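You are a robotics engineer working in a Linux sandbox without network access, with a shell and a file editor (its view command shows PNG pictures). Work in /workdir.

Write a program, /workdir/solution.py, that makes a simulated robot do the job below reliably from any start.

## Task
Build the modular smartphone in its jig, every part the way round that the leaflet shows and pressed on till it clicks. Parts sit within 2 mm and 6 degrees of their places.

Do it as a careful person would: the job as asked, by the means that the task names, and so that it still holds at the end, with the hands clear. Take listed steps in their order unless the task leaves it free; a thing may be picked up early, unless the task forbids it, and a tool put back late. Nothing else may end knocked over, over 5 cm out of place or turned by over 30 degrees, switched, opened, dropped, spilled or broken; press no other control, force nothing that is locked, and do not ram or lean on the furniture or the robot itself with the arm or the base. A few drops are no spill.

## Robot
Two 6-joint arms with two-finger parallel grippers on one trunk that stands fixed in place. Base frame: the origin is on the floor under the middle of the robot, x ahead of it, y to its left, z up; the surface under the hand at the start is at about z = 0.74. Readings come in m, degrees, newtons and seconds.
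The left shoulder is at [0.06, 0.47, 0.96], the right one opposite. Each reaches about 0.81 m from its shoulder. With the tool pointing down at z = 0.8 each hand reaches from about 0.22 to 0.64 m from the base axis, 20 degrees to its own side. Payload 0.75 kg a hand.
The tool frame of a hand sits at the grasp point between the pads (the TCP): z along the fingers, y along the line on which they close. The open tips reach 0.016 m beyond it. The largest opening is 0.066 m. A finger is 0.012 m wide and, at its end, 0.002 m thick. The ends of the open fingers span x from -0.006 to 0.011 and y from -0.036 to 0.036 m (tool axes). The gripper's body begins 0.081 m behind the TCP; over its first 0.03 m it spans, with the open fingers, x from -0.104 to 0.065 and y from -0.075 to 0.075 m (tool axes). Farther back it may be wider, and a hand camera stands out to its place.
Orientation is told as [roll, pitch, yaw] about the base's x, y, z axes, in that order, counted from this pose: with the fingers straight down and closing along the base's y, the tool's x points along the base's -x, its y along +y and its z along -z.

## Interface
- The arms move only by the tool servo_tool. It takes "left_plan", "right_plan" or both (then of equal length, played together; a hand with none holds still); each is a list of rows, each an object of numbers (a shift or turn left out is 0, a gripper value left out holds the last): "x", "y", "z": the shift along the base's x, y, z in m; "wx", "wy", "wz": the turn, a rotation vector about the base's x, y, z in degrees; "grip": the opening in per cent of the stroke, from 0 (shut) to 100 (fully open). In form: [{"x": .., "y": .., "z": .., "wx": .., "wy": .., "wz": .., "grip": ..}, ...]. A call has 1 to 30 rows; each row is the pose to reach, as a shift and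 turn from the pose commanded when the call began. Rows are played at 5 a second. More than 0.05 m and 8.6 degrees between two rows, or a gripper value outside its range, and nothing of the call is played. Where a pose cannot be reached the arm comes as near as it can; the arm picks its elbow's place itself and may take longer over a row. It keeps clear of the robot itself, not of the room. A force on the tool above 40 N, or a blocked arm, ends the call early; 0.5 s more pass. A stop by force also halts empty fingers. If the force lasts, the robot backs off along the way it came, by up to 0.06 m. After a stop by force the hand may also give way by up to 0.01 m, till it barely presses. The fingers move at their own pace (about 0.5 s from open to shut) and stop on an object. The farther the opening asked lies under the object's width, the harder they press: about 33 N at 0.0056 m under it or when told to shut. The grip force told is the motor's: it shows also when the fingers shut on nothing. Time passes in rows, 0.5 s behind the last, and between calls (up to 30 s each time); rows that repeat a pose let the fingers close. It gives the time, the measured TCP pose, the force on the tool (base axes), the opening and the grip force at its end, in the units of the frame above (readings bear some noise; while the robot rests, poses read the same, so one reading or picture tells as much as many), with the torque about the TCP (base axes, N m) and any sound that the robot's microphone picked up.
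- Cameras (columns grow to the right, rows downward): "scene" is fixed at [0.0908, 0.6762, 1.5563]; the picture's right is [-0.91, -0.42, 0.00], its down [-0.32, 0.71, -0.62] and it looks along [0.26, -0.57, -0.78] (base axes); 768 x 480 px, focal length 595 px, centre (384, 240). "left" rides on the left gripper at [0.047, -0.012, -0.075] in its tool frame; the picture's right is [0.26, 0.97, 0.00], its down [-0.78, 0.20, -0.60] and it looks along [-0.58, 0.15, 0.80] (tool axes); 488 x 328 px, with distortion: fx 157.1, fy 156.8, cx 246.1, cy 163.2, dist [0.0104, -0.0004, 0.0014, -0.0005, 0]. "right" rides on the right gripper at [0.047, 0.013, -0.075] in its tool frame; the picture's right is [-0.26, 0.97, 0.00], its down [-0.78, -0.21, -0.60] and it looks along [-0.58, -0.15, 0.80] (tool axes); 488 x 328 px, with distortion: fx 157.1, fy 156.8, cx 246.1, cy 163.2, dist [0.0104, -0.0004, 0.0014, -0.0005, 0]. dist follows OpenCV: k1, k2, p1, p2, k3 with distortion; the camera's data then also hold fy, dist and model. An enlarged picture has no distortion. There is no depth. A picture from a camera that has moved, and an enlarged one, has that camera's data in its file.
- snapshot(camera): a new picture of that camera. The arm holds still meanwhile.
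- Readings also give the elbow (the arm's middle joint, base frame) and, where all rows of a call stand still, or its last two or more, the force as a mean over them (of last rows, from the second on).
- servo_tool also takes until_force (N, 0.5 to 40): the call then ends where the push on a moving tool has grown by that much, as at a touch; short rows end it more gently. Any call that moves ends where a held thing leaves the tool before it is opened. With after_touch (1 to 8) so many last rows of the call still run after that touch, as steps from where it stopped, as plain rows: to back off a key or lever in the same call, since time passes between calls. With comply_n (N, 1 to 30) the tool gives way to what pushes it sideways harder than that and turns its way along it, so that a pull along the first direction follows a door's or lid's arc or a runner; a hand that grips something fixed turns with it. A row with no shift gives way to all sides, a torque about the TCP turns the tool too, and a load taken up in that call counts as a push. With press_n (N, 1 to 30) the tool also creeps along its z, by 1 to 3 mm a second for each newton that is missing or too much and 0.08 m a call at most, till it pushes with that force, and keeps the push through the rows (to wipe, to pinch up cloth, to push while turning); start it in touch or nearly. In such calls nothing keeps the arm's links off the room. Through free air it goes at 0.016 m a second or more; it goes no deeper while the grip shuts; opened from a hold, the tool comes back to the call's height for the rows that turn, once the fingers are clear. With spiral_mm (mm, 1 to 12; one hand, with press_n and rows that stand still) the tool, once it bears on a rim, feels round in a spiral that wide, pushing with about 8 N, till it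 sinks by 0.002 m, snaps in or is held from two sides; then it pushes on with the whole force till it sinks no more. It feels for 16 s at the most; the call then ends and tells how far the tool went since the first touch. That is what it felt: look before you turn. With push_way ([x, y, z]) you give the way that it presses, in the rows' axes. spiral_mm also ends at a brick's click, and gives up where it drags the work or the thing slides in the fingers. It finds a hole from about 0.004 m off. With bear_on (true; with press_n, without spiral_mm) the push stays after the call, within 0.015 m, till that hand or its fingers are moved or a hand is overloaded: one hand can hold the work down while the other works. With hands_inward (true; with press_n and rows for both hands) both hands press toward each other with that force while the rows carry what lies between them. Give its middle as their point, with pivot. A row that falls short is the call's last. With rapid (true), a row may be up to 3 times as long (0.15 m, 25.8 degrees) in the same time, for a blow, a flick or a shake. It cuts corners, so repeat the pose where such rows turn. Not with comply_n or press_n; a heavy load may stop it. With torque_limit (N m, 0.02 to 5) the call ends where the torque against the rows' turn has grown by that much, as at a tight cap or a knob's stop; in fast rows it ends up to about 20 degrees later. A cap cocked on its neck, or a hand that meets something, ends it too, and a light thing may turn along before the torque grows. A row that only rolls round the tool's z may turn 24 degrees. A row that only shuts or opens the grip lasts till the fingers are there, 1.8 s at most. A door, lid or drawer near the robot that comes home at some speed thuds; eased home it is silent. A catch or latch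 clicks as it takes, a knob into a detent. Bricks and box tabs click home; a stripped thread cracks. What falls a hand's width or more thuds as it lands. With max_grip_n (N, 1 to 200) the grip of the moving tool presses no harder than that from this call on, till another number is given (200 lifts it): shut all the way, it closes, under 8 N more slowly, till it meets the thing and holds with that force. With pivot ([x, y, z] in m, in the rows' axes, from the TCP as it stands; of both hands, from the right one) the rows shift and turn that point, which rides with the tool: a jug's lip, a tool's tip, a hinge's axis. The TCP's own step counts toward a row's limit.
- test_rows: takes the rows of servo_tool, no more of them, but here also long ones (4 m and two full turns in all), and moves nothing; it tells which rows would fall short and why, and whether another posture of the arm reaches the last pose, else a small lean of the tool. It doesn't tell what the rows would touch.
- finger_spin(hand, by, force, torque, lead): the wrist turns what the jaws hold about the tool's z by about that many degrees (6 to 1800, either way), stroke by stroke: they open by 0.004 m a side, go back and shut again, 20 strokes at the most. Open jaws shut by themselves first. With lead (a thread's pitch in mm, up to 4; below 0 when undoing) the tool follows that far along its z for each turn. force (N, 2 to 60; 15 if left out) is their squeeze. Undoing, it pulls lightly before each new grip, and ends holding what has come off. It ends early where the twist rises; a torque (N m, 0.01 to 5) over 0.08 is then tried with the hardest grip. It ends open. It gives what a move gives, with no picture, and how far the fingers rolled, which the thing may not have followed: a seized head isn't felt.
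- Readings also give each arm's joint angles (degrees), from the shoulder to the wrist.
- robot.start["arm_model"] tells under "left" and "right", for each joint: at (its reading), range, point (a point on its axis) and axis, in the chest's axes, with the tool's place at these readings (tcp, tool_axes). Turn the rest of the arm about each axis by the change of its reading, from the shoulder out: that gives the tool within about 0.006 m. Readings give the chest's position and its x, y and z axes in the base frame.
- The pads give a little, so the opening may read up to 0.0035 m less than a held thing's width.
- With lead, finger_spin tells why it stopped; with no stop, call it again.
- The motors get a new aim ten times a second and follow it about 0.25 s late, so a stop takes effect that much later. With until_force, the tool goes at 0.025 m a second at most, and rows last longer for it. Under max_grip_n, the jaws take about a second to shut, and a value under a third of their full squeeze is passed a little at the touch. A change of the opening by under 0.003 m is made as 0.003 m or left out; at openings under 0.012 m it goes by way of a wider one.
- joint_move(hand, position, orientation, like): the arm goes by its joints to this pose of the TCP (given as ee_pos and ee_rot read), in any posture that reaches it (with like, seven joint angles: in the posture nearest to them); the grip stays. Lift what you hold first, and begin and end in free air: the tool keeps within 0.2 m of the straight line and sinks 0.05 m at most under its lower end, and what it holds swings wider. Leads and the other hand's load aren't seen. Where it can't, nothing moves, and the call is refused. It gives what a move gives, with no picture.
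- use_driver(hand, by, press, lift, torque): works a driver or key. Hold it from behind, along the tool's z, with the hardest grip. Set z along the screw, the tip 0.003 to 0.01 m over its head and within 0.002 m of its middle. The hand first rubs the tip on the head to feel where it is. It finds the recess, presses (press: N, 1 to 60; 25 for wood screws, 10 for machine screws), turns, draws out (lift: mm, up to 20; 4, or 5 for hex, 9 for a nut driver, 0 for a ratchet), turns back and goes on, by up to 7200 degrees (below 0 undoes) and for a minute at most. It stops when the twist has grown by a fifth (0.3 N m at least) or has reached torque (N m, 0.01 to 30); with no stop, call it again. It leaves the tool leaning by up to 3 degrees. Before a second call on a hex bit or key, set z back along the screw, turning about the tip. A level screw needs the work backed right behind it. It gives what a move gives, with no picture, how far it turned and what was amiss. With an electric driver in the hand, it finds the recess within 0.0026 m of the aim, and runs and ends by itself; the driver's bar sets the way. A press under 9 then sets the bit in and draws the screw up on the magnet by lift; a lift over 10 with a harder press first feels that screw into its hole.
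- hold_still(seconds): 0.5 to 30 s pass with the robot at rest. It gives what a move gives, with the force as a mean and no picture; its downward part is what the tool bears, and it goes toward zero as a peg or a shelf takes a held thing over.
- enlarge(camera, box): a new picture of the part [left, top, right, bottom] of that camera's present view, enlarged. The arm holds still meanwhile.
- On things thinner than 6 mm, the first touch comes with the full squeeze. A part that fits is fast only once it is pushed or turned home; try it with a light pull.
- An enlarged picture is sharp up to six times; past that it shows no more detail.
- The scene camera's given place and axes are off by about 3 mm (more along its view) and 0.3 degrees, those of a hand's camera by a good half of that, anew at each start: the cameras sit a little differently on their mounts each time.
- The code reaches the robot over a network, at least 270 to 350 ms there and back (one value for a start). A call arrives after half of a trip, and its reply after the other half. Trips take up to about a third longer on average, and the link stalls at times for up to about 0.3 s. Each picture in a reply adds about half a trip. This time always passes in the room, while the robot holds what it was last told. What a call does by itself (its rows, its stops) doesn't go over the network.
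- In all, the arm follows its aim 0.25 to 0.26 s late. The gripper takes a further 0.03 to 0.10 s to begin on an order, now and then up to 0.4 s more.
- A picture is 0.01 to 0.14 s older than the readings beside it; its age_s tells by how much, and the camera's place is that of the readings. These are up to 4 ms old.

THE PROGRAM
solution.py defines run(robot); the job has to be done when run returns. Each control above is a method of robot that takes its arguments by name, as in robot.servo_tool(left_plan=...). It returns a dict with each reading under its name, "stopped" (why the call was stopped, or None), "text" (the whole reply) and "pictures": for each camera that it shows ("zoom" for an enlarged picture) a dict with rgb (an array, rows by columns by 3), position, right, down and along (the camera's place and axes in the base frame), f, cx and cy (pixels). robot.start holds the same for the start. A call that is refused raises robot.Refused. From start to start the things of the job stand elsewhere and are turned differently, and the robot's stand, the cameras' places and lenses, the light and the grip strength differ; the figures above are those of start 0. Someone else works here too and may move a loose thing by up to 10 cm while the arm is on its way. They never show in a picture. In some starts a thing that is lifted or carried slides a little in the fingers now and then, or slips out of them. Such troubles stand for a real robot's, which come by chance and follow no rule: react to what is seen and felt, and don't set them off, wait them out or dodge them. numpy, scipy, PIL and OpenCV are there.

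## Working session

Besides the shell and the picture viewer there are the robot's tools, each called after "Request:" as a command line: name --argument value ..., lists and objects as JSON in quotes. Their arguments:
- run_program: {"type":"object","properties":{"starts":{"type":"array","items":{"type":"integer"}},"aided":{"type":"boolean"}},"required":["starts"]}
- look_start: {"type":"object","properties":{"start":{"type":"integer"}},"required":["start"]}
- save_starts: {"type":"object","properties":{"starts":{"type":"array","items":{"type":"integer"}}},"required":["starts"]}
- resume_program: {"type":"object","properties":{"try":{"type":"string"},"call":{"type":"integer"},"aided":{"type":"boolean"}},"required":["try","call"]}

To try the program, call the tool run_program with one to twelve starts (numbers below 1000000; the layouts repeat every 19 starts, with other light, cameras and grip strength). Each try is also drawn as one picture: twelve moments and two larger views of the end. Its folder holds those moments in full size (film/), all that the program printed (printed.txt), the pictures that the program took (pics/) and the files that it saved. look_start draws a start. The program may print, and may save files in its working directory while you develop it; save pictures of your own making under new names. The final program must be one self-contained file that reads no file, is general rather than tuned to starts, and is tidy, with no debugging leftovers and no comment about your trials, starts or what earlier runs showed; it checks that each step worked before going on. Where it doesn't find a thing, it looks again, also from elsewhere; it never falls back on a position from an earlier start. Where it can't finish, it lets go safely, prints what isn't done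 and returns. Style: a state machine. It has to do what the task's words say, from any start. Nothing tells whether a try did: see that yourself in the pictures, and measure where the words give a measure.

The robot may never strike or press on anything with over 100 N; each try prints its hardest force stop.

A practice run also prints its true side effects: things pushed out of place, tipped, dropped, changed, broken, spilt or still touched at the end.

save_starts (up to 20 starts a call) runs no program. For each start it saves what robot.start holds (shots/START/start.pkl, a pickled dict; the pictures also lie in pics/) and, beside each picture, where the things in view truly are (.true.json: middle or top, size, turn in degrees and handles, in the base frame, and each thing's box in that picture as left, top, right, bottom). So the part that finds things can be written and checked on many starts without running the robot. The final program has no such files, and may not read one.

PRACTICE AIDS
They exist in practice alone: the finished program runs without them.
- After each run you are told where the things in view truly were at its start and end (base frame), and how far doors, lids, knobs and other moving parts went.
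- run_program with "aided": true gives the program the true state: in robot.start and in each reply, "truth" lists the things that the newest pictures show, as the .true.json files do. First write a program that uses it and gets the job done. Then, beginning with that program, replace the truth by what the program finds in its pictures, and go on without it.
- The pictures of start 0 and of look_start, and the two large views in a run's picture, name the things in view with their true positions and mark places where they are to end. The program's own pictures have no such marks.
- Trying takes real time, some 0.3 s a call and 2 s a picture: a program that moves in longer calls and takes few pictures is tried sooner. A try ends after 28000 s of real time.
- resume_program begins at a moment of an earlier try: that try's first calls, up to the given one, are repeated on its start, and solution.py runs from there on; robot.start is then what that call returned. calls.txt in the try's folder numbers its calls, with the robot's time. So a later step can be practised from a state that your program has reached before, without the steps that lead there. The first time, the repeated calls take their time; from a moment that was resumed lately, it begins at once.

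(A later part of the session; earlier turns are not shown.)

```bash
cd /workdir; cat dev/p5_task.py
```

```text
# ------------------------------------------------------------------- bench

LANDMARKS, LOOSE = ("jig", *BOARDS), ("back shell", "battery")
AROUND = np.array([(0, 0), (-50, 70), (-50, -70), (40, 70), (40, -70)])  # where to look for what was moved
MIDDLE, EXTENT = np.array([400.0, 0.0, 0.0]), 620  # the part of the bench that the arms can get at
# Places for the left hand that are out of the way; those for the right one lie opposite.
HOME, PARKING = (280, 110, 1050), (300, 440, 980)
ASIDE = (HOME, PARKING, (330, 700, 980))


def moved(bodies, motion):
    return [body.moved(motion @ body.pose) for body in bodies]


def square(point, half):
    return ring(*point[:2], 2 * half, 2 * half, point[2])


def gap(part, place):
    """How far the corners of a part are from where they are to be, seen from above."""
    return np.abs(apply(inverse(place), part.around(0)[:4]) - part.moved(np.eye(4)).around(0)[:4])[:, :2].max()


def expectation(part, last):
    """What the way in which a part last lay adds to the evidence for a sighting. It is likely to be near there
    and turned alike, and it doesn't tip over against its lean. One that wasn't seen yet is likely to be upright."""
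    if not last:
        return -tilt_of(part.pose) / 500
    shift, turn = np.linalg.norm((part.middle - last.middle)[:2]), np.linalg.norm(difference(part.pose, last.pose)[3:])
    return 0.5 * np.exp(-(shift / 15) ** 2) - turn / 1500 - 0.8 * max(-part.pose[:2, 2] @ last.pose[:2, 2], 0)


def identify(picture, bodies, others, doubt):
    """Fits bodies that were found by their outline in each way round, level and leaning, and returns the best fit."""
    frame = bodies[0].pose
    leans = [(0, 0), (14, 0), (-14, 0), (0, 14), (0, -14)] if doubt[3] > 1 else [(0, 0)]
    starts = [frame @ pose(turn=about("xyz", (*lean, yaw))) @ inverse(frame) for lean in leans for yaw in (0, 180, 90, 270)]
    return max((Fit(picture, bodies, others, frame, doubt, (32, 24, 12, 6, 3, 2), start) for start in starts), key=lambda fit: fit.score)


class Bench:
    """What is known of the things on the bench, and the looks and moves that keep it up to date."""

    def __init__(self, robot):
        self.robot = robot
        self.arms = [Arm(robot, side) for side in ("left", "right")]
        self.scene = Picture(robot.start["pictures"]["scene"])
        self.things = {}
        self.bases = {}  # the landmark on which a part sits in its proper place
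        self.front = None  # where the bench ends toward the robot
        self.lost = {}  # the parts that are looked for, as they were last seen
        self.hints = []  # the score and the place of each fit in the scene camera's latest search
        self.misses = []  # where the present part turned out not to be

    @property
    def jig(self):
        return self.things["jig"].pose

    def seat(self, name):
        return self.jig @ pose(SEATS[name])

    def group(self, name):
        return [self.things[name]] + [self.things[part] for part, base in self.bases.items() if base == name]

    def besides(self, bodies):
        return [body for body in self.things.values() if body.name not in [other.name for other in bodies]]

    def cross(self, arm, tip, opening=None):
        """Takes a hand to a pose, over the top of everything on the bench."""
        shifts = [np.maximum((CLEAR - end[0, 3], 0, CARRY - arm.lowest(end)), 0) for end in (arm.tip, tip)]
        ends = [pose(shift) @ end for shift, end in zip(shifts, (arm.tip, tip)) if shift.max() > 1]
        near = np.all(np.abs(arm.miss(tip)) < (10, 10, 99, 10, 10, 10))
        arm.travel(*([] if near else ends), tip, opening=opening)

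    def park(self, arm, place=PARKING):
        tip = pose(place * np.array([1, np.sign(arm.shoulder[1]), 1]), FINGERS_DOWN)
        if np.linalg.norm(arm.miss(tip)[:3]) > 70:
            self.cross(arm, tip)

    def park_both(self, place):
        """The hand that is farther over on the other one's side goes first."""
        for arm in sorted(self.arms, key=lambda arm: arm.tip[1, 3] * arm.shoulder[1]):
            self.park(arm, place)

    def go(self, arm, tip, opening=None):
        """Takes a hand to a pose, with the other one out of its way."""
        self.park(self.arms[arm is self.arms[0]])
        self.cross(arm, tip, opening)

    def overlook(self, names):
        """Looks for these things with the scene camera, with the arms now here, now there. Tells whether all were found."""
        missing, self.hints = list(names), []
        for place in ASIDE:
            self.park_both(place)
            self.scene = Picture(self.robot.snapshot(camera="scene")["pictures"]["scene"]).moved(self.scene.pose)
            missing = [name for name in missing if not self.spot(name)]
            if not missing:
                break
        return not missing

    def spot(self, name):
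        """Looks for one thing in the scene camera's picture. A landmark lies flat on the bench, which tells about the camera's place."""
        at = pose(MIDDLE + (TABLE + FLOOR_HEIGHT * (name == "jig")) * UP)
        if name in self.things:
            bodies = moved(self.group(name), at @ inverse(self.things[name].pose))
        else:
            bodies = [Body(name, at)] + [Body(part, at @ pose((x, y, POST_TOP))) for part, (x, y) in BOARDS.get(name, {}).items()]
        others = self.besides(bodies) + [ROBOT]
        grain = np.clip(SIZES[name][1] / 28, 1, 3)
        for motion in search(self.scene, bodies, others if name in LANDMARKS else [], at[:3, 3], EXTENT, range(0, 360, 6), grain, 3):
            guess = moved(bodies, motion)
            picture = enlarge(self.robot, "scene", self.scene, guess[0].around(20))
            fit = identify(picture, guess, others, LYING_FLAT if name in LANDMARKS else LYING_ANYHOW)
            found = fit.motion @ guess[0].pose
            self.hints.append((fit.score, *guess[0].middle[:2]))
            if fit.score > 0.55 and (name in LANDMARKS or fit.score > 0.65 and evidence(picture, Body(name, found), others) > 0.5):
                level = flat(*found[:2, 3], at[2, 3], yaw_of(found)) @ inverse(found) if name in LANDMARKS else np.eye(4)
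                self.scene.pose = level @ self.scene.pose
                self.things.update({body.name: body for body in moved(guess, level @ fit.motion)})
                self.bases.update({body.name: name for body in bodies[1:]})
                if name in SEATS:
                    self.things[name] = laid_down(self.things[name], self.scene.pose[:3, 3], others[:-1])
                return True
        return False

    def find_front(self):
        """Follows the bare bench in the scene camera's picture from the things toward the robot, and returns where it ends."""
        things = list(self.things.values())
        corners = np.vstack([body.corners() for body in things])
        low, high = corners.min(0), corners.max(0)
        xs, ys = np.meshgrid(np.arange(high[0], low[0] - 90, -3), np.arange(low[1], high[1], 3), indexing="ij")
        ground = np.dstack([xs, ys, TABLE + 0 * xs])
        colours, shown = np.log(np.abs(self.scene.colours(self.scene.project(ground)[0])) + 20), self.scene.shows(ground)
        between = colours[shown & (xs > low[0]) & (distance(ground, things) > 10)]
        colour = np.median(between[between[:, 2] > np.median(between[:, 2]) - 0.2], axis=0)
        bare = np.sum(shown & (np.abs(colours - colour).max(-1) < 0.3), axis=1) > 15
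        return xs[np.cumprod(bare | (xs[:, 0] > low[0])).sum() - 1, 0]

    def orient(self, arm):
        """Learns from two looks at the jig where an arm truly is."""
        for height, turns in ((110, (0,)), (90, (-60, 60))):
            self.go(*easiest([arm], viewpoints([arm], self.jig[:3, 3], height, turns), self.jig), STROKE)
            if arm.oriented or arm.calibrate():
                self.take_bearings(arm, "jig")
        if not arm.oriented:
            raise Trouble("the fingertips aren't seen")

    def take_bearings(self, arm, name=None):
        """Learns from a picture of a landmark, the nearest one if none is named, where a hand truly is."""
        tip = arm.tip
        below = np.r_[tip[:2, 3], TABLE + POST_TOP]
        away, name = (0, name) if name else min((distance(below, [self.things[name]]), name) for name in LANDMARKS)
        if away > 40:
            return
        group = self.group(name)
        others = arm.bodies() + self.besides(group + arm.bodies())
        hidden = [np.abs(body.corners() - below)[:, :2].max() for body in others if body.name in SEATS and distance(tip[:3, 3], [body]) < 30]
        picture = arm.photo(square(below, max([40 + away, *hidden]) + 30) if tip[2, 3] < CARRY + 25 else group[0].around(30))
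        doubt = (3, 3, 1.5, 0.5, 0.5, 0.6) if arm.oriented else (15, 15, 15, 5, 5, 5)
        fit = match(picture, group, others, pose(tip[:3, 3]), doubt, 25 if arm.oriented else 70, 8)
        if fit.score < 0.45:
            raise Trouble(f"the {name} isn't seen")
        seen = inverse(fit.motion) @ tip
        miss = difference(tip, seen)
        if name != "jig" and (np.hypot(*miss[:2]) > 6 or abs(miss[5]) > 1.5):
            slide = flat(*tip[:2, 3], 0, miss[5]) @ flat(*-seen[:2, 3], 0)
            for body in group:
                body.pose = slide @ body.pose
            seen = slide @ seen
        arm.learn(seen @ inverse(arm.tip_in_tool), (1.5, 1.5, 1, 0.3, 0.3, 0.4))

    def locate(self, arm, part):
        """Fits a part near the place where it is thought to lie. A loose one is taken to rest flat on what
        is under it, unless it fits clearly better with another lean. Tells whether it is there."""
        picture, others, seat = arm.photo(part.around(6)), self.besides([part]), self.seat(part.name)
        eye = picture.pose[:3, 3]
        if part.name in self.bases:
            guesses = [(part, ON_ITS_POST, 0)]
        elif part.upright and gap(part, seat) < 2.5:
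            guesses = [(part.moved(flat(*part.pose[:2, 3], seat[2, 3] + RESTING_HEIGHT, yaw_of(part.pose))), LYING_LEVEL, 0), (part, LYING_ANYHOW, 0.08)]
        else:
            resting = [at_rest(part, eye, others, share) for share in (0.85, 1.0)]
            guesses = [(guess, resting_doubt(guess), 0) for guess in resting] + [(part, LYING_ANYHOW, 0.08)]
        score, found = 0.0, part
        for guess, doubt, margin in guesses:
            fit = match(picture, [guess], arm.bodies() + others, pose(guess.middle), doubt, 8, 12)
            if fit.score > score + margin:
                score, found = fit.score, guess.moved(fit.motion @ guess.pose)
            if score > 0.85:
                break
        there = score > 0.42 and (part.name in self.bases or evidence(picture, found, arm.bodies() + others) > -0.1)
        if there:
            part.pose = surfaced(found, eye, others).pose
        return there

    def check_hold(self, arm):
        """Measures how the part sits in the fingers. Tells whether it is seen there."""
        *hand, part = arm.bodies()
        fit = match(arm.photo(part.around(5)), [part], hand + self.besides([part]), arm.tip, IN_THE_FINGERS, 6, 8)
        if fit.score > 0.45:
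            arm.held.pose = inverse(arm.tip) @ fit.motion @ part.pose
        return fit.score > 0.45

    def sight(self, name, point, height, span):
        """Looks for a part within span of a point, with a hand at that height. Returns the evidence and the part for each sighting."""
        tips = viewpoints(self.arms, point, height, (-90, -60, -30, 0, 30, 60, 90))
        if not self.front < point[0] < self.jig[0, 3] + 230 or min(strain(arm, tips, self.jig).min() for arm in self.arms) > 10:
            return []
        arm, tip = easiest(self.arms, tips, self.jig)
        try:
            self.go(arm, tip, STROKE)
            self.take_bearings(arm)
        except Trouble as trouble:
            print(f"looking for the {name}: {trouble}")
        picture = arm.photo(square(point, span + 0.25 * np.linalg.norm(SIZES[name])))
        seen = sightings(picture, name, point, span, arm.bodies(), list(self.things.values()))
        return [(weight - 0.5 * sum(np.linalg.norm(part.middle - miss) < 6 for miss in self.misses), part)
                for weight, part in seen if part.middle[0] > self.front]

    def suspects(self, name, places):
        """Yields the points around these places that look from high up as if the part lay there, each point once."""
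        spots = []
        for place in places:
            for weight, part in sorted(self.sight(name, np.r_[place, TABLE + 10], 55, 70), key=lambda sighting: -sighting[0]):
                if weight > 0.1 and all(np.linalg.norm(part.middle - spot) > 12 for spot in spots):
                    spots.append(part.middle)
                    yield part.middle

    def rounds(self, name, last):
        """Yields the spots for each round of the search, and the evidence that will do at its end: where the
        part was last seen and around there; where the scene camera hints at it; all over the bench."""
        if last:
            below = at_rest(last, last.middle + 100 * UP, list(self.things.values())).middle
            yield itertools.chain([below], self.suspects(name, below[:2] + AROUND)), 0.7
        self.overlook([name])
        self.things.pop(name, None)
        yield self.suspects(name, [place for _, *place in sorted(self.hints, reverse=True)[:3]]), 1.0
        xs, ys = np.arange(max(self.front + 70, 260), self.jig[0, 3] + 200, 100), self.jig[1, 3] + np.arange(-500, 401, 100)
        start = (last.pose if last else self.jig)[:2, 3]
        yield self.suspects(name, sorted(itertools.product(xs, ys), key=lambda place: np.hypot(*(place - start)))), 0.2

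    def find(self, name):
        """Looks closely at one spot after the other till a part is seen beyond doubt, or else takes the likeliest sighting.
        Tells whether it was found."""
        self.bases.pop(name, None)
        last = self.lost[name] = self.things.pop(name, self.lost.get(name))
        best, found = 0.0, None
        for spots, enough in self.rounds(name, last):
            for spot in spots:
                for weight, part in self.sight(name, spot, 35, 8 + 0.5 * np.linalg.norm(SIZES[name])):
                    weight += expectation(part, last)
                    if weight > best:
                        best, found = weight, part
                if best > 1.2:
                    break
            if best > enough:
                self.things[name] = found
                return True
        return False


# ----------------------------------------------------------- state machine

PAD_GIVE = 1.2  # the opening reads that much less than the width of what is held
PUSHES = (12, 20, 28, 33, 37)
TROUBLES_ALLOWED, PLANS_ALLOWED, PRESSES_ALLOWED = 11, 36, 5  # for each part
FAILED_RECKONINGS = (ValueError, QhullError, cv2.error)  # they count as a step that didn't work


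class Assembly:
    """The state machine. Each state is a method that returns the next one."""

    def __init__(self, robot):
        self.bench = Bench(robot)
        self.to_do = list(SEATS)
        self.arm = self.route = None
        self.failed = []  # the poses in which the fingers failed to take the present part
        self.hold_seen = False
        self.troubles = self.plans = self.presses = 0

    @property
    def part(self):
        return self.bench.things[self.to_do[0]]

    @property
    def clicked(self):
        """Whether one more catch has taken than has let go."""
        return sum(arm.clicks - len(arm.pops) for arm in self.bench.arms) > 0

    @property
    def gripping(self):
        return abs(self.arm.opening + PAD_GIVE - self.route.width) < 2

    def run(self):
        state = self.survey
        while state:
            try:
                state = state()
            except (Trouble, self.bench.robot.Refused, *FAILED_RECKONINGS) as trouble:
                print(f"{self.to_do[0] if self.to_do else 'parking'}: {trouble}")
                self.troubles += 1
                if self.troubles > TROUBLES_ALLOWED + 3:
                    break
                state = self.recover if self.troubles <= TROUBLES_ALLOWED and self.to_do else self.give_up
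        print("Not done: " + ", ".join(self.to_do) if self.to_do else "The phone is built.")

    def survey(self):
        """Finds what lies on the bench with the scene camera, and where the arms truly are."""
        bench = self.bench
        bench.overlook([name for name in (*LANDMARKS, *LOOSE) if name in BOARDS or name not in bench.things])
        if not all(name in bench.things for name in LANDMARKS):
            raise Trouble("the jig or a board isn't seen")
        bench.front = bench.front or bench.find_front()
        for arm in bench.arms:
            bench.orient(arm)
        return self.plan

    def plan(self):
        """Decides what the present part needs next."""
        bench, name = self.bench, self.to_do[0]
        self.plans += 1
        if self.clicked:
            return self.advance
        if self.plans > PLANS_ALLOWED:
            return self.give_up
        if name not in bench.things:
            return self.find
        if self.part.upright and gap(self.part, bench.seat(name)) < 1.5 and self.presses < PRESSES_ALLOWED:
            return self.press
        self.route = Route(self.part, bench.seat(name), bench.besides([self.part]), bench.arms, bench.jig, bench.front, self.failed)
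        self.arm = self.route.arm
        return self.pick

    def pick(self):
        bench, arm, part, route = self.bench, self.arm, self.part, self.route
        planned = part.pose
        self.failed.append(planned @ route.grip)
        bench.go(arm, raised(part.pose @ route.grip, 30), route.width + route.spare)
        bench.take_bearings(arm)
        if not bench.locate(arm, part):
            return self.missed
        if np.abs(difference(part.pose, planned)).max() > 8:
            self.failed.pop()
            return self.plan
        arm.settle(raised(part.pose @ route.grip, 10), (1.5, 1.5, 1.2))
        if not bench.locate(arm, part):
            return self.missed
        arm.settle(part.pose @ route.grip, (1.2, 0.6, 1.2), touch=2.0 if part.upright else 3.0)
        bench.bases.pop(part.name, None)
        arm.grip(route.width - 6)
        if not self.gripping:
            if arm.opening < 2:
                bench.misses.append(part.middle)
            raise Trouble("the fingers didn't close on the part")
        self.failed.clear()
        held = inverse(arm.tip) @ part.pose
        held[1, 3] -= (held @ route.grip)[1, 3]  # the fingers centre it
        arm.held, self.presses = part.moved(held), 0
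        arm.step(raised(arm.tip, max(CARRY - 20 - part.pose[2, 3], 12)))
        self.hold_seen = bench.check_hold(arm)
        return self.lay_down if route.purpose == "turn" else self.set_down

    def missed(self):
        """The part isn't seen where it was thought to be."""
        self.bench.misses.append(self.part.middle)
        return self.find

    def lay_down(self):
        """Lowers a part till it bears, and lets go. One that wasn't upright stands on an edge then, and tips over toward upright."""
        bench, arm = self.bench, self.arm
        tip = self.route.goal @ inverse(arm.held.pose)
        bench.go(arm, raised(tip, 23))
        arm.settle(raised(tip, 7), (2.5, 2, 1.5), touch=8)
        if not arm.land(tip, 1.5):
            arm.land(raised(tip, -3), 1.5)
        arm.ease_off()
        self.let_go(8)
        return self.find

    def set_down(self):
        bench, arm, last = self.bench, self.arm, self.route.purpose == "seat"
        goal = raised(self.route.goal, RESTING_HEIGHT * last)

        def above(height=0.0):
            return raised(goal @ inverse(arm.held.pose), height)

        def measure():
            """Where the picture is too dark to show the hold, its last measure stands."""
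            bench.take_bearings(arm)
            self.hold_seen |= bench.check_hold(arm)

        def within(tolerance):
            return gap(arm.bodies()[-1], goal) < tolerance + 2 * (not last)

        bench.go(arm, above(23))
        measure()
        arm.settle(above(7), (1.5, 1.5, 0.8))
        measure()
        if last and not self.hold_seen:
            raise Trouble("the part isn't seen in the fingers")
        for attempt in arm.landings(above, 0.7, 14):
            down = within(2.0) and arm.bears_at(goal[2, 3])
            if self.clicked or down and within(0.8) or attempt % 4 == 3:
                arm.ease_off()
                if self.clicked:
                    return self.release
                measure()
                if down and within(0.8):
                    return self.release
        raise Trouble("the part doesn't come down in its place")

    def let_go(self, spare):
        arm = self.arm
        self.part.pose = arm.bodies()[-1].pose
        arm.held = None
        arm.grip(self.route.width + spare)
        arm.step(raised(arm.tip, 12))

    def release(self):
        self.let_go(4)
        return self.plan if self.clicked else self.inspect

    def inspect(self):
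        bench, arm = self.bench, self.arm
        arm.travel(raised(arm.tip, 8), opening=max(arm.opening, 35))
        bench.take_bearings(arm)
        return self.plan if bench.locate(arm, self.part) else self.find

    def press(self):
        """Presses the present part, at first gently. If a catch was heard to let go, the parts near that place get their turn."""
        bench, seated = self.bench, self.bench.group("jig")[1:]
        pops = [place for arm in bench.arms for place in arm.pops]
        suspects = [self.part] + sorted(seated, key=lambda body: min([distance(place, [body]) for place in pops], default=0))[:3 * bool(pops)]
        part = suspects[self.presses % len(suspects)]
        self.presses += 1
        arm, tip = pressing_pose(part.name, bench.seat(part.name), [body for body in seated if body is not part], bench.arms, bench.jig)
        self.arm = arm
        bench.go(arm, raised(tip, 16), 0)
        bench.take_bearings(arm)
        arm.settle(raised(tip, 6), (1.5, 1.5, 1.5))
        for _ in arm.landings(lambda: tip, 1.5, 10):
            if self.clicked:
                break
            if np.hypot(*arm.miss(tip)[:2]) < 1.1:
                arm.press(PUSHES[:3 + self.presses // 2])
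                break
        arm.step(raised(arm.tip, 12))
        return self.plan if self.clicked else self.inspect

    def advance(self):
        bench, name = self.bench, self.to_do.pop(0)
        bench.things[name], bench.bases[name] = Body(name, bench.seat(name)), "jig"
        print(f"{name}: clicked into its seat")
        self.troubles = self.plans = self.presses = 0
        self.failed, bench.misses = [], []
        for arm in bench.arms:
            arm.clicks, arm.pops = 0, []
        return self.plan if self.to_do else self.finish

    def find(self):
        if not self.bench.find(self.to_do[0]):
            raise Trouble("the part isn't found")
        return self.plan

    def recover(self):
        """Backs off upward, and goes on according to what the hand still holds."""
        arm = self.arm
        if not arm:
            return self.survey
        if arm.held and (self.clicked or not self.gripping):
            self.part.pose, arm.held = arm.bodies()[-1].pose, None
        if arm.squeezing and not arm.held:
            arm.grip(arm.opening + 5)
        arm.step(raised(arm.tip, max(CARRY - arm.lowest(arm.tip), 0)))
        if arm.held:
            return self.put_aside
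        if self.clicked:
            return self.plan
        return self.survey if self.troubles % 3 == 0 else self.find

    def put_aside(self):
        """Chooses a free place where what the hand holds can be let go as it leans now, to be taken anew."""
        bench, arm = self.bench, self.arm
        part, others = arm.bodies()[-1], bench.besides([self.part])
        stance = inverse(flat(*part.middle[:2], part.corners()[:, 2].min(), yaw_of(part.footing))) @ part.pose
        tips = resting_places(part, others, bench.arms, bench.front) @ stance @ inverse(arm.held.pose)
        self.route.goal = easiest([arm], tips, bench.jig, headroom(tips, others))[1] @ arm.held.pose
        return self.lay_down

    def give_up(self):
        """Lowers what the hand still holds onto what is under it, and lets go."""
        arm = self.arm
        if arm and arm.held:
            part = arm.bodies()[-1]
            corners = part.corners()
            ground = np.maximum(surface(corners, self.bench.besides([part]), 1), TABLE)
            down = raised(arm.tip, -np.min(corners[:, 2] - ground))
            arm.held = None
            try:
                arm.step(down)
            finally:
                arm.grip(arm.opening + 6)
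        return self.finish

    def finish(self):
        self.bench.park_both(HOME)


def run(robot):
    Assembly(robot).run()
```

```bash
cd /workdir; cat dev/p0_head.py; cat dev/p4_plan.py
```

```text
"""Builds the modular smartphone in its jig.

The things of the job are described as small solid models. Their edges are
fitted to the pictures, which tells where a hand truly is, where a part lies and
how it sits in the fingers. A state machine takes the parts in the leaflet's
order: find, pick, set into the pocket, press till it clicks, check.

Lengths are in mm, poses are 4 x 4 matrices in the base frame.
"""
import copy
import itertools

import cv2
import numpy as np
from scipy.spatial import ConvexHull, QhullError
from scipy.spatial.transform import Rotation

UP = np.array([0.0, 0.0, 1.0])
FINGERS_DOWN = np.diag([-1.0, 1.0, -1.0])


# ---------------------------------------------------------------- geometry

def pose(at=(0, 0, 0), turn=None):
    matrix = np.eye(4)
    matrix[:3, 3] = at
    if turn is not None:
        matrix[:3, :3] = turn
    return matrix


def about(axis, degrees):
    """The turn about the x, y or z axis, or about several in a row."""
    return Rotation.from_euler(axis, degrees, degrees=True).as_matrix()


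def flat(x, y, z, yaw=0.0):
    return pose((x, y, z), about("z", yaw))


def inverse(matrix):
    return pose(-matrix[:3, :3].T @ matrix[:3, 3], matrix[:3, :3].T)


def apply(matrix, points):
    return np.asarray(points, float) @ matrix[:3, :3].T + matrix[:3, 3]


def to_vector(matrix):
    """A pose as its shift and its rotation vector in degrees."""
    return np.r_[matrix[:3, 3], Rotation.from_matrix(matrix[:3, :3]).as_rotvec(degrees=True)]


def from_vector(vector):
    return pose(vector[:3], Rotation.from_rotvec(vector[3:], degrees=True).as_matrix())


def difference(first, second):
    """How far one pose is from another, along and about the base's axes."""
    return to_vector(pose((first - second)[:3, 3], first[:3, :3] @ second[:3, :3].T))


def raised(matrix, height):
    return pose(height * UP) @ matrix


def yaw_of(matrix):
    return np.degrees(np.arctan2(matrix[1, 0], matrix[0, 0]))


def tilt_of(matrix):
    return np.degrees(np.arccos(np.clip(matrix[2, 2], -1, 1)))


def wrap(degrees, period=360.0):
    return (degrees + period / 2) % period - period / 2


def unit(vectors):
    return vectors / (np.linalg.norm(vectors, axis=-1, keepdims=True) + 1e-12)



# ---------------------------------------------------------------- planning

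CARRY = 790.0  # the height at which the fingertips, or what they hold, cross the bench
CLEAR = 270.0  # and how far they then stay ahead of the robot

# The leaflet's order, with each part's seat in the frame.
SEATS = {name: (*POCKETS[name], 0) for name in ("battery", "logic board", "silver camera", "gold camera", "earpiece", "red camera")}
SEATS["chip shield"] = (-45, -17, 3)
SEATS.update({name: (*POCKETS[name], 0) for name in ("vibration module", "headphone module", "socket board", "card reader", "speaker")})
SEATS.update({"flex strip": (9.5, 3.8, 4), "back shell": (0, 0, 0.4), "lens bezel": (-52, 22, 11.5)})

RESTING_HEIGHT = 1.2  # a part lies that far above its seat till it is pressed


def box_holds(name):
    """Holds across a box's width and across its length: in the middle, or toward an end where something is in the way."""
    size = SIZES[name]
    height = 2.2 if name == "battery" else 1.0 if size[2] < 4 else 1.6
    return [(height * UP + end * min(size[1 - across] / 2 - 1, 6) * np.eye(3)[1 - across], turn, size[across], 1.5 * abs(end))
            for turn, across in ((0, 1), (90, 0)) for end in (0, -1, 1)]


# Where the fingertips take hold of a part, how they are turned, the width that they close on,
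# and a cost for holds that are less sure.
HOLDS = {name: box_holds(name) for name in SEATS}
HOLDS.update({"socket board": [((0, 0, 1.0), 0, 28, 0), ((0, -8.5, 1.0), 90, 14, 3)],
              "flex strip": [((0, 0, 2.6), 0, 7.1, 0), ((0, 0, 3.2), 90, 22, 3)],
              "back shell": [((6, 0, 16), turn, 33.4, 0) for turn in range(0, 180, 30)]})
SPARES = {15: 0.0, 9: 0.2, 6: 0.6, 4: 1.4}  # how much wider than a part the fingers may open to take it, and at what cost
# Where a part is pressed.
PRESS_POINTS = {name: (0, 0, SHAPES[name][-1].corners[:, 2].max()) for name in SEATS}
PRESS_POINTS.update({"flex strip": (0, 0, 5.2), "back shell": (6, 0, 22)})

TILTS = np.arange(-48, 49, 4)
RELAY_COST = 2.5
ROBOT = Body("robot", np.eye(4), [block(0, 0, 362, 1300, 800, 842, BLACK, vague=True),
                                  *[disc(60, y, 160, 842, 1000, BLACK, vague=True) for y in (-470, 470)]])
KEEP_OUT = Body("robot", np.eye(4), [block(0, 0, 362, 1300, TABLE, 842, BLACK), *ROBOT.solids[1:]])


def leaning_tip(point, turn, tilt, shift):
    """A pose of the fingertips, tilted about the line on which they close. Their lower corner is at the
    height of point, and their middle is moved by shift so that this corner comes nearer to it."""
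    lift = TIP_WIDTH / 2 * abs(np.sin(np.radians(tilt)))
    return pose(point, about("z", turn) @ FINGERS_DOWN) @ pose((np.sign(tilt) * shift, 0, -lift), about("y", tilt))


def crowding(tips, openings, obstacles):
    """A cost for how near the fingers come to other things, at each of these poses and openings."""
    outline = np.array([(x * (5 + 0.25 * up), side * (out + 0.45 * up), -up, 1)
                        for x in (-1, 0, 1) for side in (-1, 1) for out, up in ((0.1, 0), *[(2, up) for up in (0, 2, 5, 8, 11, 15)])])
    points = outline + openings[:, None, None] / 2 * np.sign(outline) * (0, 1, 0, 0)
    near = [body for body in obstacles if distance(tips[0, :3, 3], [body]) < 70]
    return 0.4 * np.maximum(1 - distance((points @ tips.transpose(0, 2, 1))[..., :3], near).min(1), 0) ** 2


def likeness(tips, tip):
    """How like one pose of the fingertips each of some others is (0 to 1)."""
    apart = np.sum((tips - tip)[:, :3, 2:] ** 2 / (0.5 ** 2, 6 ** 2), axis=(1, 2))
    return np.exp(-apart) * (tips[:, :3, 1] @ tip[:3, 1]) ** 2


def hand_at(tips):
    return HAND_POINTS @ tips[..., :3, :3].swapaxes(-1, -2) + tips[..., None, :3, 3]


def headroom(tips, obstacles):
    """A cost for how near the body of a leaning hand comes to the bench and the things on it."""
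    hand = hand_at(tips)
    room = hand[..., 2] - TABLE
    low = room < 45
    if low.any():
        room[low] = np.minimum(room[low], distance(hand[low], obstacles))
    return np.where(room.min(-1) > 8, (np.maximum(16 - room.min(-1), 0) / 3) ** 2, np.inf)


def lying_holds(part):
    """Holds for a part that isn't upright, in the axes of its footing: across the middle,
    near an end, or at the very end where it lies against a wall."""
    stands = lying(part.name, part.face)
    core = apply(stands, SHAPES[part.name][part.name == "flex strip"].corners)
    middle, size, whole = (core.min(0) + core.max(0)) / 2, np.ptp(core, axis=0), np.ptp(part.moved(stands).corners(), axis=0)
    middle[2] = max(whole[2] - 7, 1.2)
    ends = [(0, 0, 0)] + [(end, short, cost) for end in (-1, 1) for short, cost in ((4, 0.3), (0, 2))]
    return [(middle + end * max(size[1 - across] / 2 - short, 0) * np.eye(3)[1 - across], turn, size[across], cost)
            for turn, across in ((0, 1), (90, 0)) for end, short, cost in ends if whole[across] < min(size[across] + 4, STROKE - 4)]


class Grips:
    """The ways to hold a part: the poses of the fingertips in the part's axes, and the widths that they close on.
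    A hand that leans toward its camera's side sees the bench at a slant, so a fallen part is rather taken otherwise."""

    def __init__(self, part):
        base, holds = (np.eye(4), HOLDS[part.name]) if part.upright else (inverse(lying(part.name, part.face)), lying_holds(part))
        ways = [(base @ leaning_tip(point, turn + half, tilt, min(abs(tilt) / 6, 2.5)), width,
                 cost + max(width + 9 - STROKE, 0) + 4 * (tilt < -20 and not part.upright))
                for point, turn, width, cost in holds for half in (0, 180) for tilt in TILTS]
        if not ways:
            raise Trouble("the part can't be taken as it lies")
        self.poses, self.widths, self.costs = map(np.array, zip(*ways))


def strain(arm, tips, jig):
    """How awkward each of these poses of the fingertips is for an arm; infinite where it is out of reach.
    The hand keeps away from the robot, its camera most of all, and from the leaflet, which leans back beyond the work."""
    _, lift, elbow, roll, pitch, twist = arm.joints_for(tips).T
    raised_elbow = arm.joints_for(raised(tips, 40))[:, 2]
    tilt = np.degrees(np.arccos(np.clip(-tips[:, 2, 2], -1, 1)))
    slant = np.degrees(np.arccos(-tips[:, 2, :3] @ unit(arm.tip_in_tool[:3, 3] - arm.mount[:3, 3])))
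    hand = hand_at(tips)
    leaflet = np.maximum(jig[0, 3] + 95, tips[:, :1, 3] + 45) + 0.5 * (hand[..., 2] - TABLE) - hand[..., 0]
    room = np.minimum(distance(hand, [KEEP_OUT]) - 15 * (HAND_POINTS[:, 0] < -80), leaflet).min(1)
    cost = (tilt / 18) ** 2 + (slant / 70) ** 2 + (twist / 400) ** 2 + (np.maximum(arm.keep_off - room, 0) / 6) ** 2
    cost += np.maximum(34 - elbow, 0) / 12 + (np.maximum(lift - 74, 0) / 2.5) ** 2
    within = (lift < 78) & (elbow > 22) & (raised_elbow > 18) & (pitch > 12) & (pitch < 120) & (np.abs(roll) < 100) & (np.abs(twist) < 165)
    return np.where(within, cost, np.inf)


def easiest(arms, tips, jig, extra=0.0):
    """The arm and the pose that are least awkward, with an extra cost for each pose."""
    costs = np.array([strain(arm, tips, jig) for arm in arms]) + extra
    if not np.isfinite(costs.min()):
        raise Trouble("out of reach")
    arm, way = np.unravel_index(costs.argmin(), costs.shape)
    return arms[arm], tips[way]


def viewpoints(arms, point, height, turns=(0,)):
    """Poses of the fingertips that point at a place from that far, upright or leaning toward a shoulder."""
    tips = []
    for arm, turn, tilt in itertools.product(arms, turns, range(0, 51, 5)):
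        lean = Rotation.from_rotvec(tilt * unit(np.cross(UP, arm.shoulder - point)), degrees=True).as_matrix()
        tips.append(pose(point, lean @ about("z", turn) @ FINGERS_DOWN) @ pose((0, 0, -height)))
    return np.array(tips)


def pressing_pose(name, seat, others, arms, jig):
    """The arm and the pose for pressing a part with the shut fingers. The push has to go through the part's
    middle, so fingers that lean bear on it with their lower corner. Upright ones keep it level."""
    ways = list(itertools.product(range(0, 360, 30), TILTS))
    tips = seat @ np.array([leaning_tip(PRESS_POINTS[name], turn, tilt, TIP_WIDTH / 2 * np.cos(np.radians(tilt))) for turn, tilt in ways])
    arm, tip = easiest(arms, tips, jig, 2 * crowding(tips, np.zeros(len(tips)), others) + [1.0 * (tilt != 0) for _, tilt in ways])
    return arm, raised(tip, RESTING_HEIGHT)


def resting_places(part, others, arms, front):
    """Level poses for a part with free room around: on a board, on its pad, or on the table between the other
    things and its front edge. Those that are nearest to both shoulders are taken, and those nearest to the part."""
    boards = [body for body in others if body.name in BOARDS]
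    length, width, _ = SIZES[part.name]
    corners = np.vstack([body.corners() for body in [part, *others]])[:, :2]
    nearest = front + max(length, width, 50) / 2
    outline = ConvexHull(np.vstack([corners, corners * (0, 1) + (nearest - 10, 0)]))
    grid = np.array(list(itertools.product(*map(np.arange, (nearest, outline.min_bound[1]), outline.max_bound, (6, 10)))))
    grid = grid[(grid @ outline.equations[:, :2].T + outline.equations[:, 2]).max(1) < -9]
    outer = np.array([(x * length, y * width, 0) for x in np.linspace(-0.5, 0.5, 9) for y in (-0.5, 0, 0.5)])
    feet = (0.7 * outer + (3, 0, 0) * np.sign(outer) if length < 90 and part.upright else outer + 9 * np.sign(outer)) - UP
    places = []
    for level in (TABLE, TABLE + BOARD_TOP, TABLE + POST_TOP):
        higher = [Body(body.name, body.pose, [solid]) for body in others for solid in body.solids[:None if body in boards else 2]
                  if apply(body.pose, solid.corners)[:, 2].max() > level + 1]
        spots = np.c_[grid, np.full(len(grid), level)]
        spots = spots[(distance(spots, higher) > min(length, width) / 2 + 11) & ((level == TABLE) | (distance(spots - UP, boards) < 0))]
        orders = [np.argsort(np.max([np.linalg.norm(spots - end, axis=1) for end in ends], axis=0))[:120]
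                  for ends in ([arm.shoulder for arm in arms], [part.pose[:3, 3]])]
        for yaw, order in itertools.product(yaw_of(boards[-1].pose) + np.arange(0, 360, 30), orders):
            turn, at = about("z", yaw), spots[order, None]
            free = distance(at + outer @ turn.T, higher).min(1) > 11
            free &= (level == TABLE) | (distance(at + feet @ turn.T, boards).max(1) < 0)
            places += [pose(spot, turn) for spot in at[free, 0][:30:10]]
    if not places:
        raise Trouble("there is no free place")
    return np.array(places)


def leanings(part):
    """The poses in which a part that isn't upright may be let go: standing on one edge, and nearer to upright than
    it lies now. From upside down that is on its side at least; from its side it has to lean so far that it tips over."""
    poses = []
    for way, lean in itertools.product([(1, 0, 0), (-1, 0, 0), (0, 1, 0), (0, -1, 0)], range(0, 91 if part.face is FACES[1] else 41, 5)):
        edge = way * SIZES[part.name] / 2
        leaning = pose(edge, Rotation.from_rotvec(lean * np.cross(UP, way), degrees=True).as_matrix()) @ pose(-edge)
        poses.append(raised(leaning, -part.moved(leaning).corners()[:, 2].min()))
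    return np.array(poses)


def rightings(part, grips, places, others, arms, jig):
    """For each arm and each grip: the cost and the pose of the best way to turn a part toward upright on one of these places."""
    poses = leanings(part)
    costs, goals = np.full((len(arms), len(grips.poses)), np.inf), np.zeros((len(arms), len(grips.poses), 4, 4))
    for way, (grip, width) in enumerate(zip(grips.poses, grips.widths)):
        tips = poses @ grip
        drops = np.maximum(0.5 + np.abs(tips[:, 2, :2]) @ (TIP_WIDTH / 2, width / 2 + 2) - tips[:, 2, 3], 0)
        tips[:, 2, 3] += TABLE + drops
        falls = np.array([tilt_of(leaning) for leaning in poses]) / 3 + drops / 2
        total = falls + headroom(tips, []) + (np.degrees(np.arccos(np.clip(-tips[:, 2, 2], -1, 1))) / 18) ** 2
        if np.isfinite(total.min()):
            best = total.argmin()
            ends = places @ raised(poses[best], drops[best])
            cost = np.array([strain(arm, ends @ grip, jig) for arm in arms]) + headroom(ends @ grip, others)
            costs[:, way], goals[:, way] = cost.min(1) + falls[best], ends[cost.argmin(1)]
    return costs, goals


class Route:
    """How a part gets from where it lies toward its seat: the arm, the grip, and where it is set down. A part that
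    isn't upright is turned first. If no one grip suits both ends, the part is set down in between and taken anew."""

    def __init__(self, part, seat, others, arms, jig, front, failed):
        grips = Grips(part)
        tips = part.pose @ grips.poses
        parts = [body for body in others if body.name in SEATS]

        def costs(at):
            return np.array([strain(arm, at @ grips.poses, jig) for arm in arms]) + headroom(at @ grips.poses, others)

        opened = np.array([3 * crowding(tips, grips.widths + spare - 1, others) + cost for spare, cost in SPARES.items()])
        taking = costs(part.pose) + opened.min(0) + grips.costs + sum(6 * likeness(tips, tip) for tip in failed)
        if part.upright:
            ending = costs(seat) + crowding(seat @ grips.poses, grips.widths + 4, parts) + grips.costs
            self.purpose, goals = "seat", seat
        else:
            ending, goals = rightings(part, grips, resting_places(part, others, arms, front), others, arms, jig)
            self.purpose, ending = "turn", ending + grips.costs
        total = taking + ending
        self.cost = total.min()
        if not self.cost < taking.min() + ending.min() + RELAY_COST:
            for place in resting_places(part, others, arms, front) @ lying(part.name, part.face):
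                resting = costs(place)
                cost = (taking + resting).min() + (resting + ending).min() + RELAY_COST
                if cost < self.cost:
                    self.purpose, goals, self.cost, total = "rest", place, cost, taking + resting
        if not np.isfinite(self.cost):
            raise Trouble("out of reach")
        arm, way = np.unravel_index(total.argmin(), total.shape)
        self.arm, self.grip, self.width = arms[arm], grips.poses[way], grips.widths[way]
        self.goal = goals[arm, way] if self.purpose == "turn" else goals
        self.spare = list(SPARES)[opened[:, way].argmin()]
```

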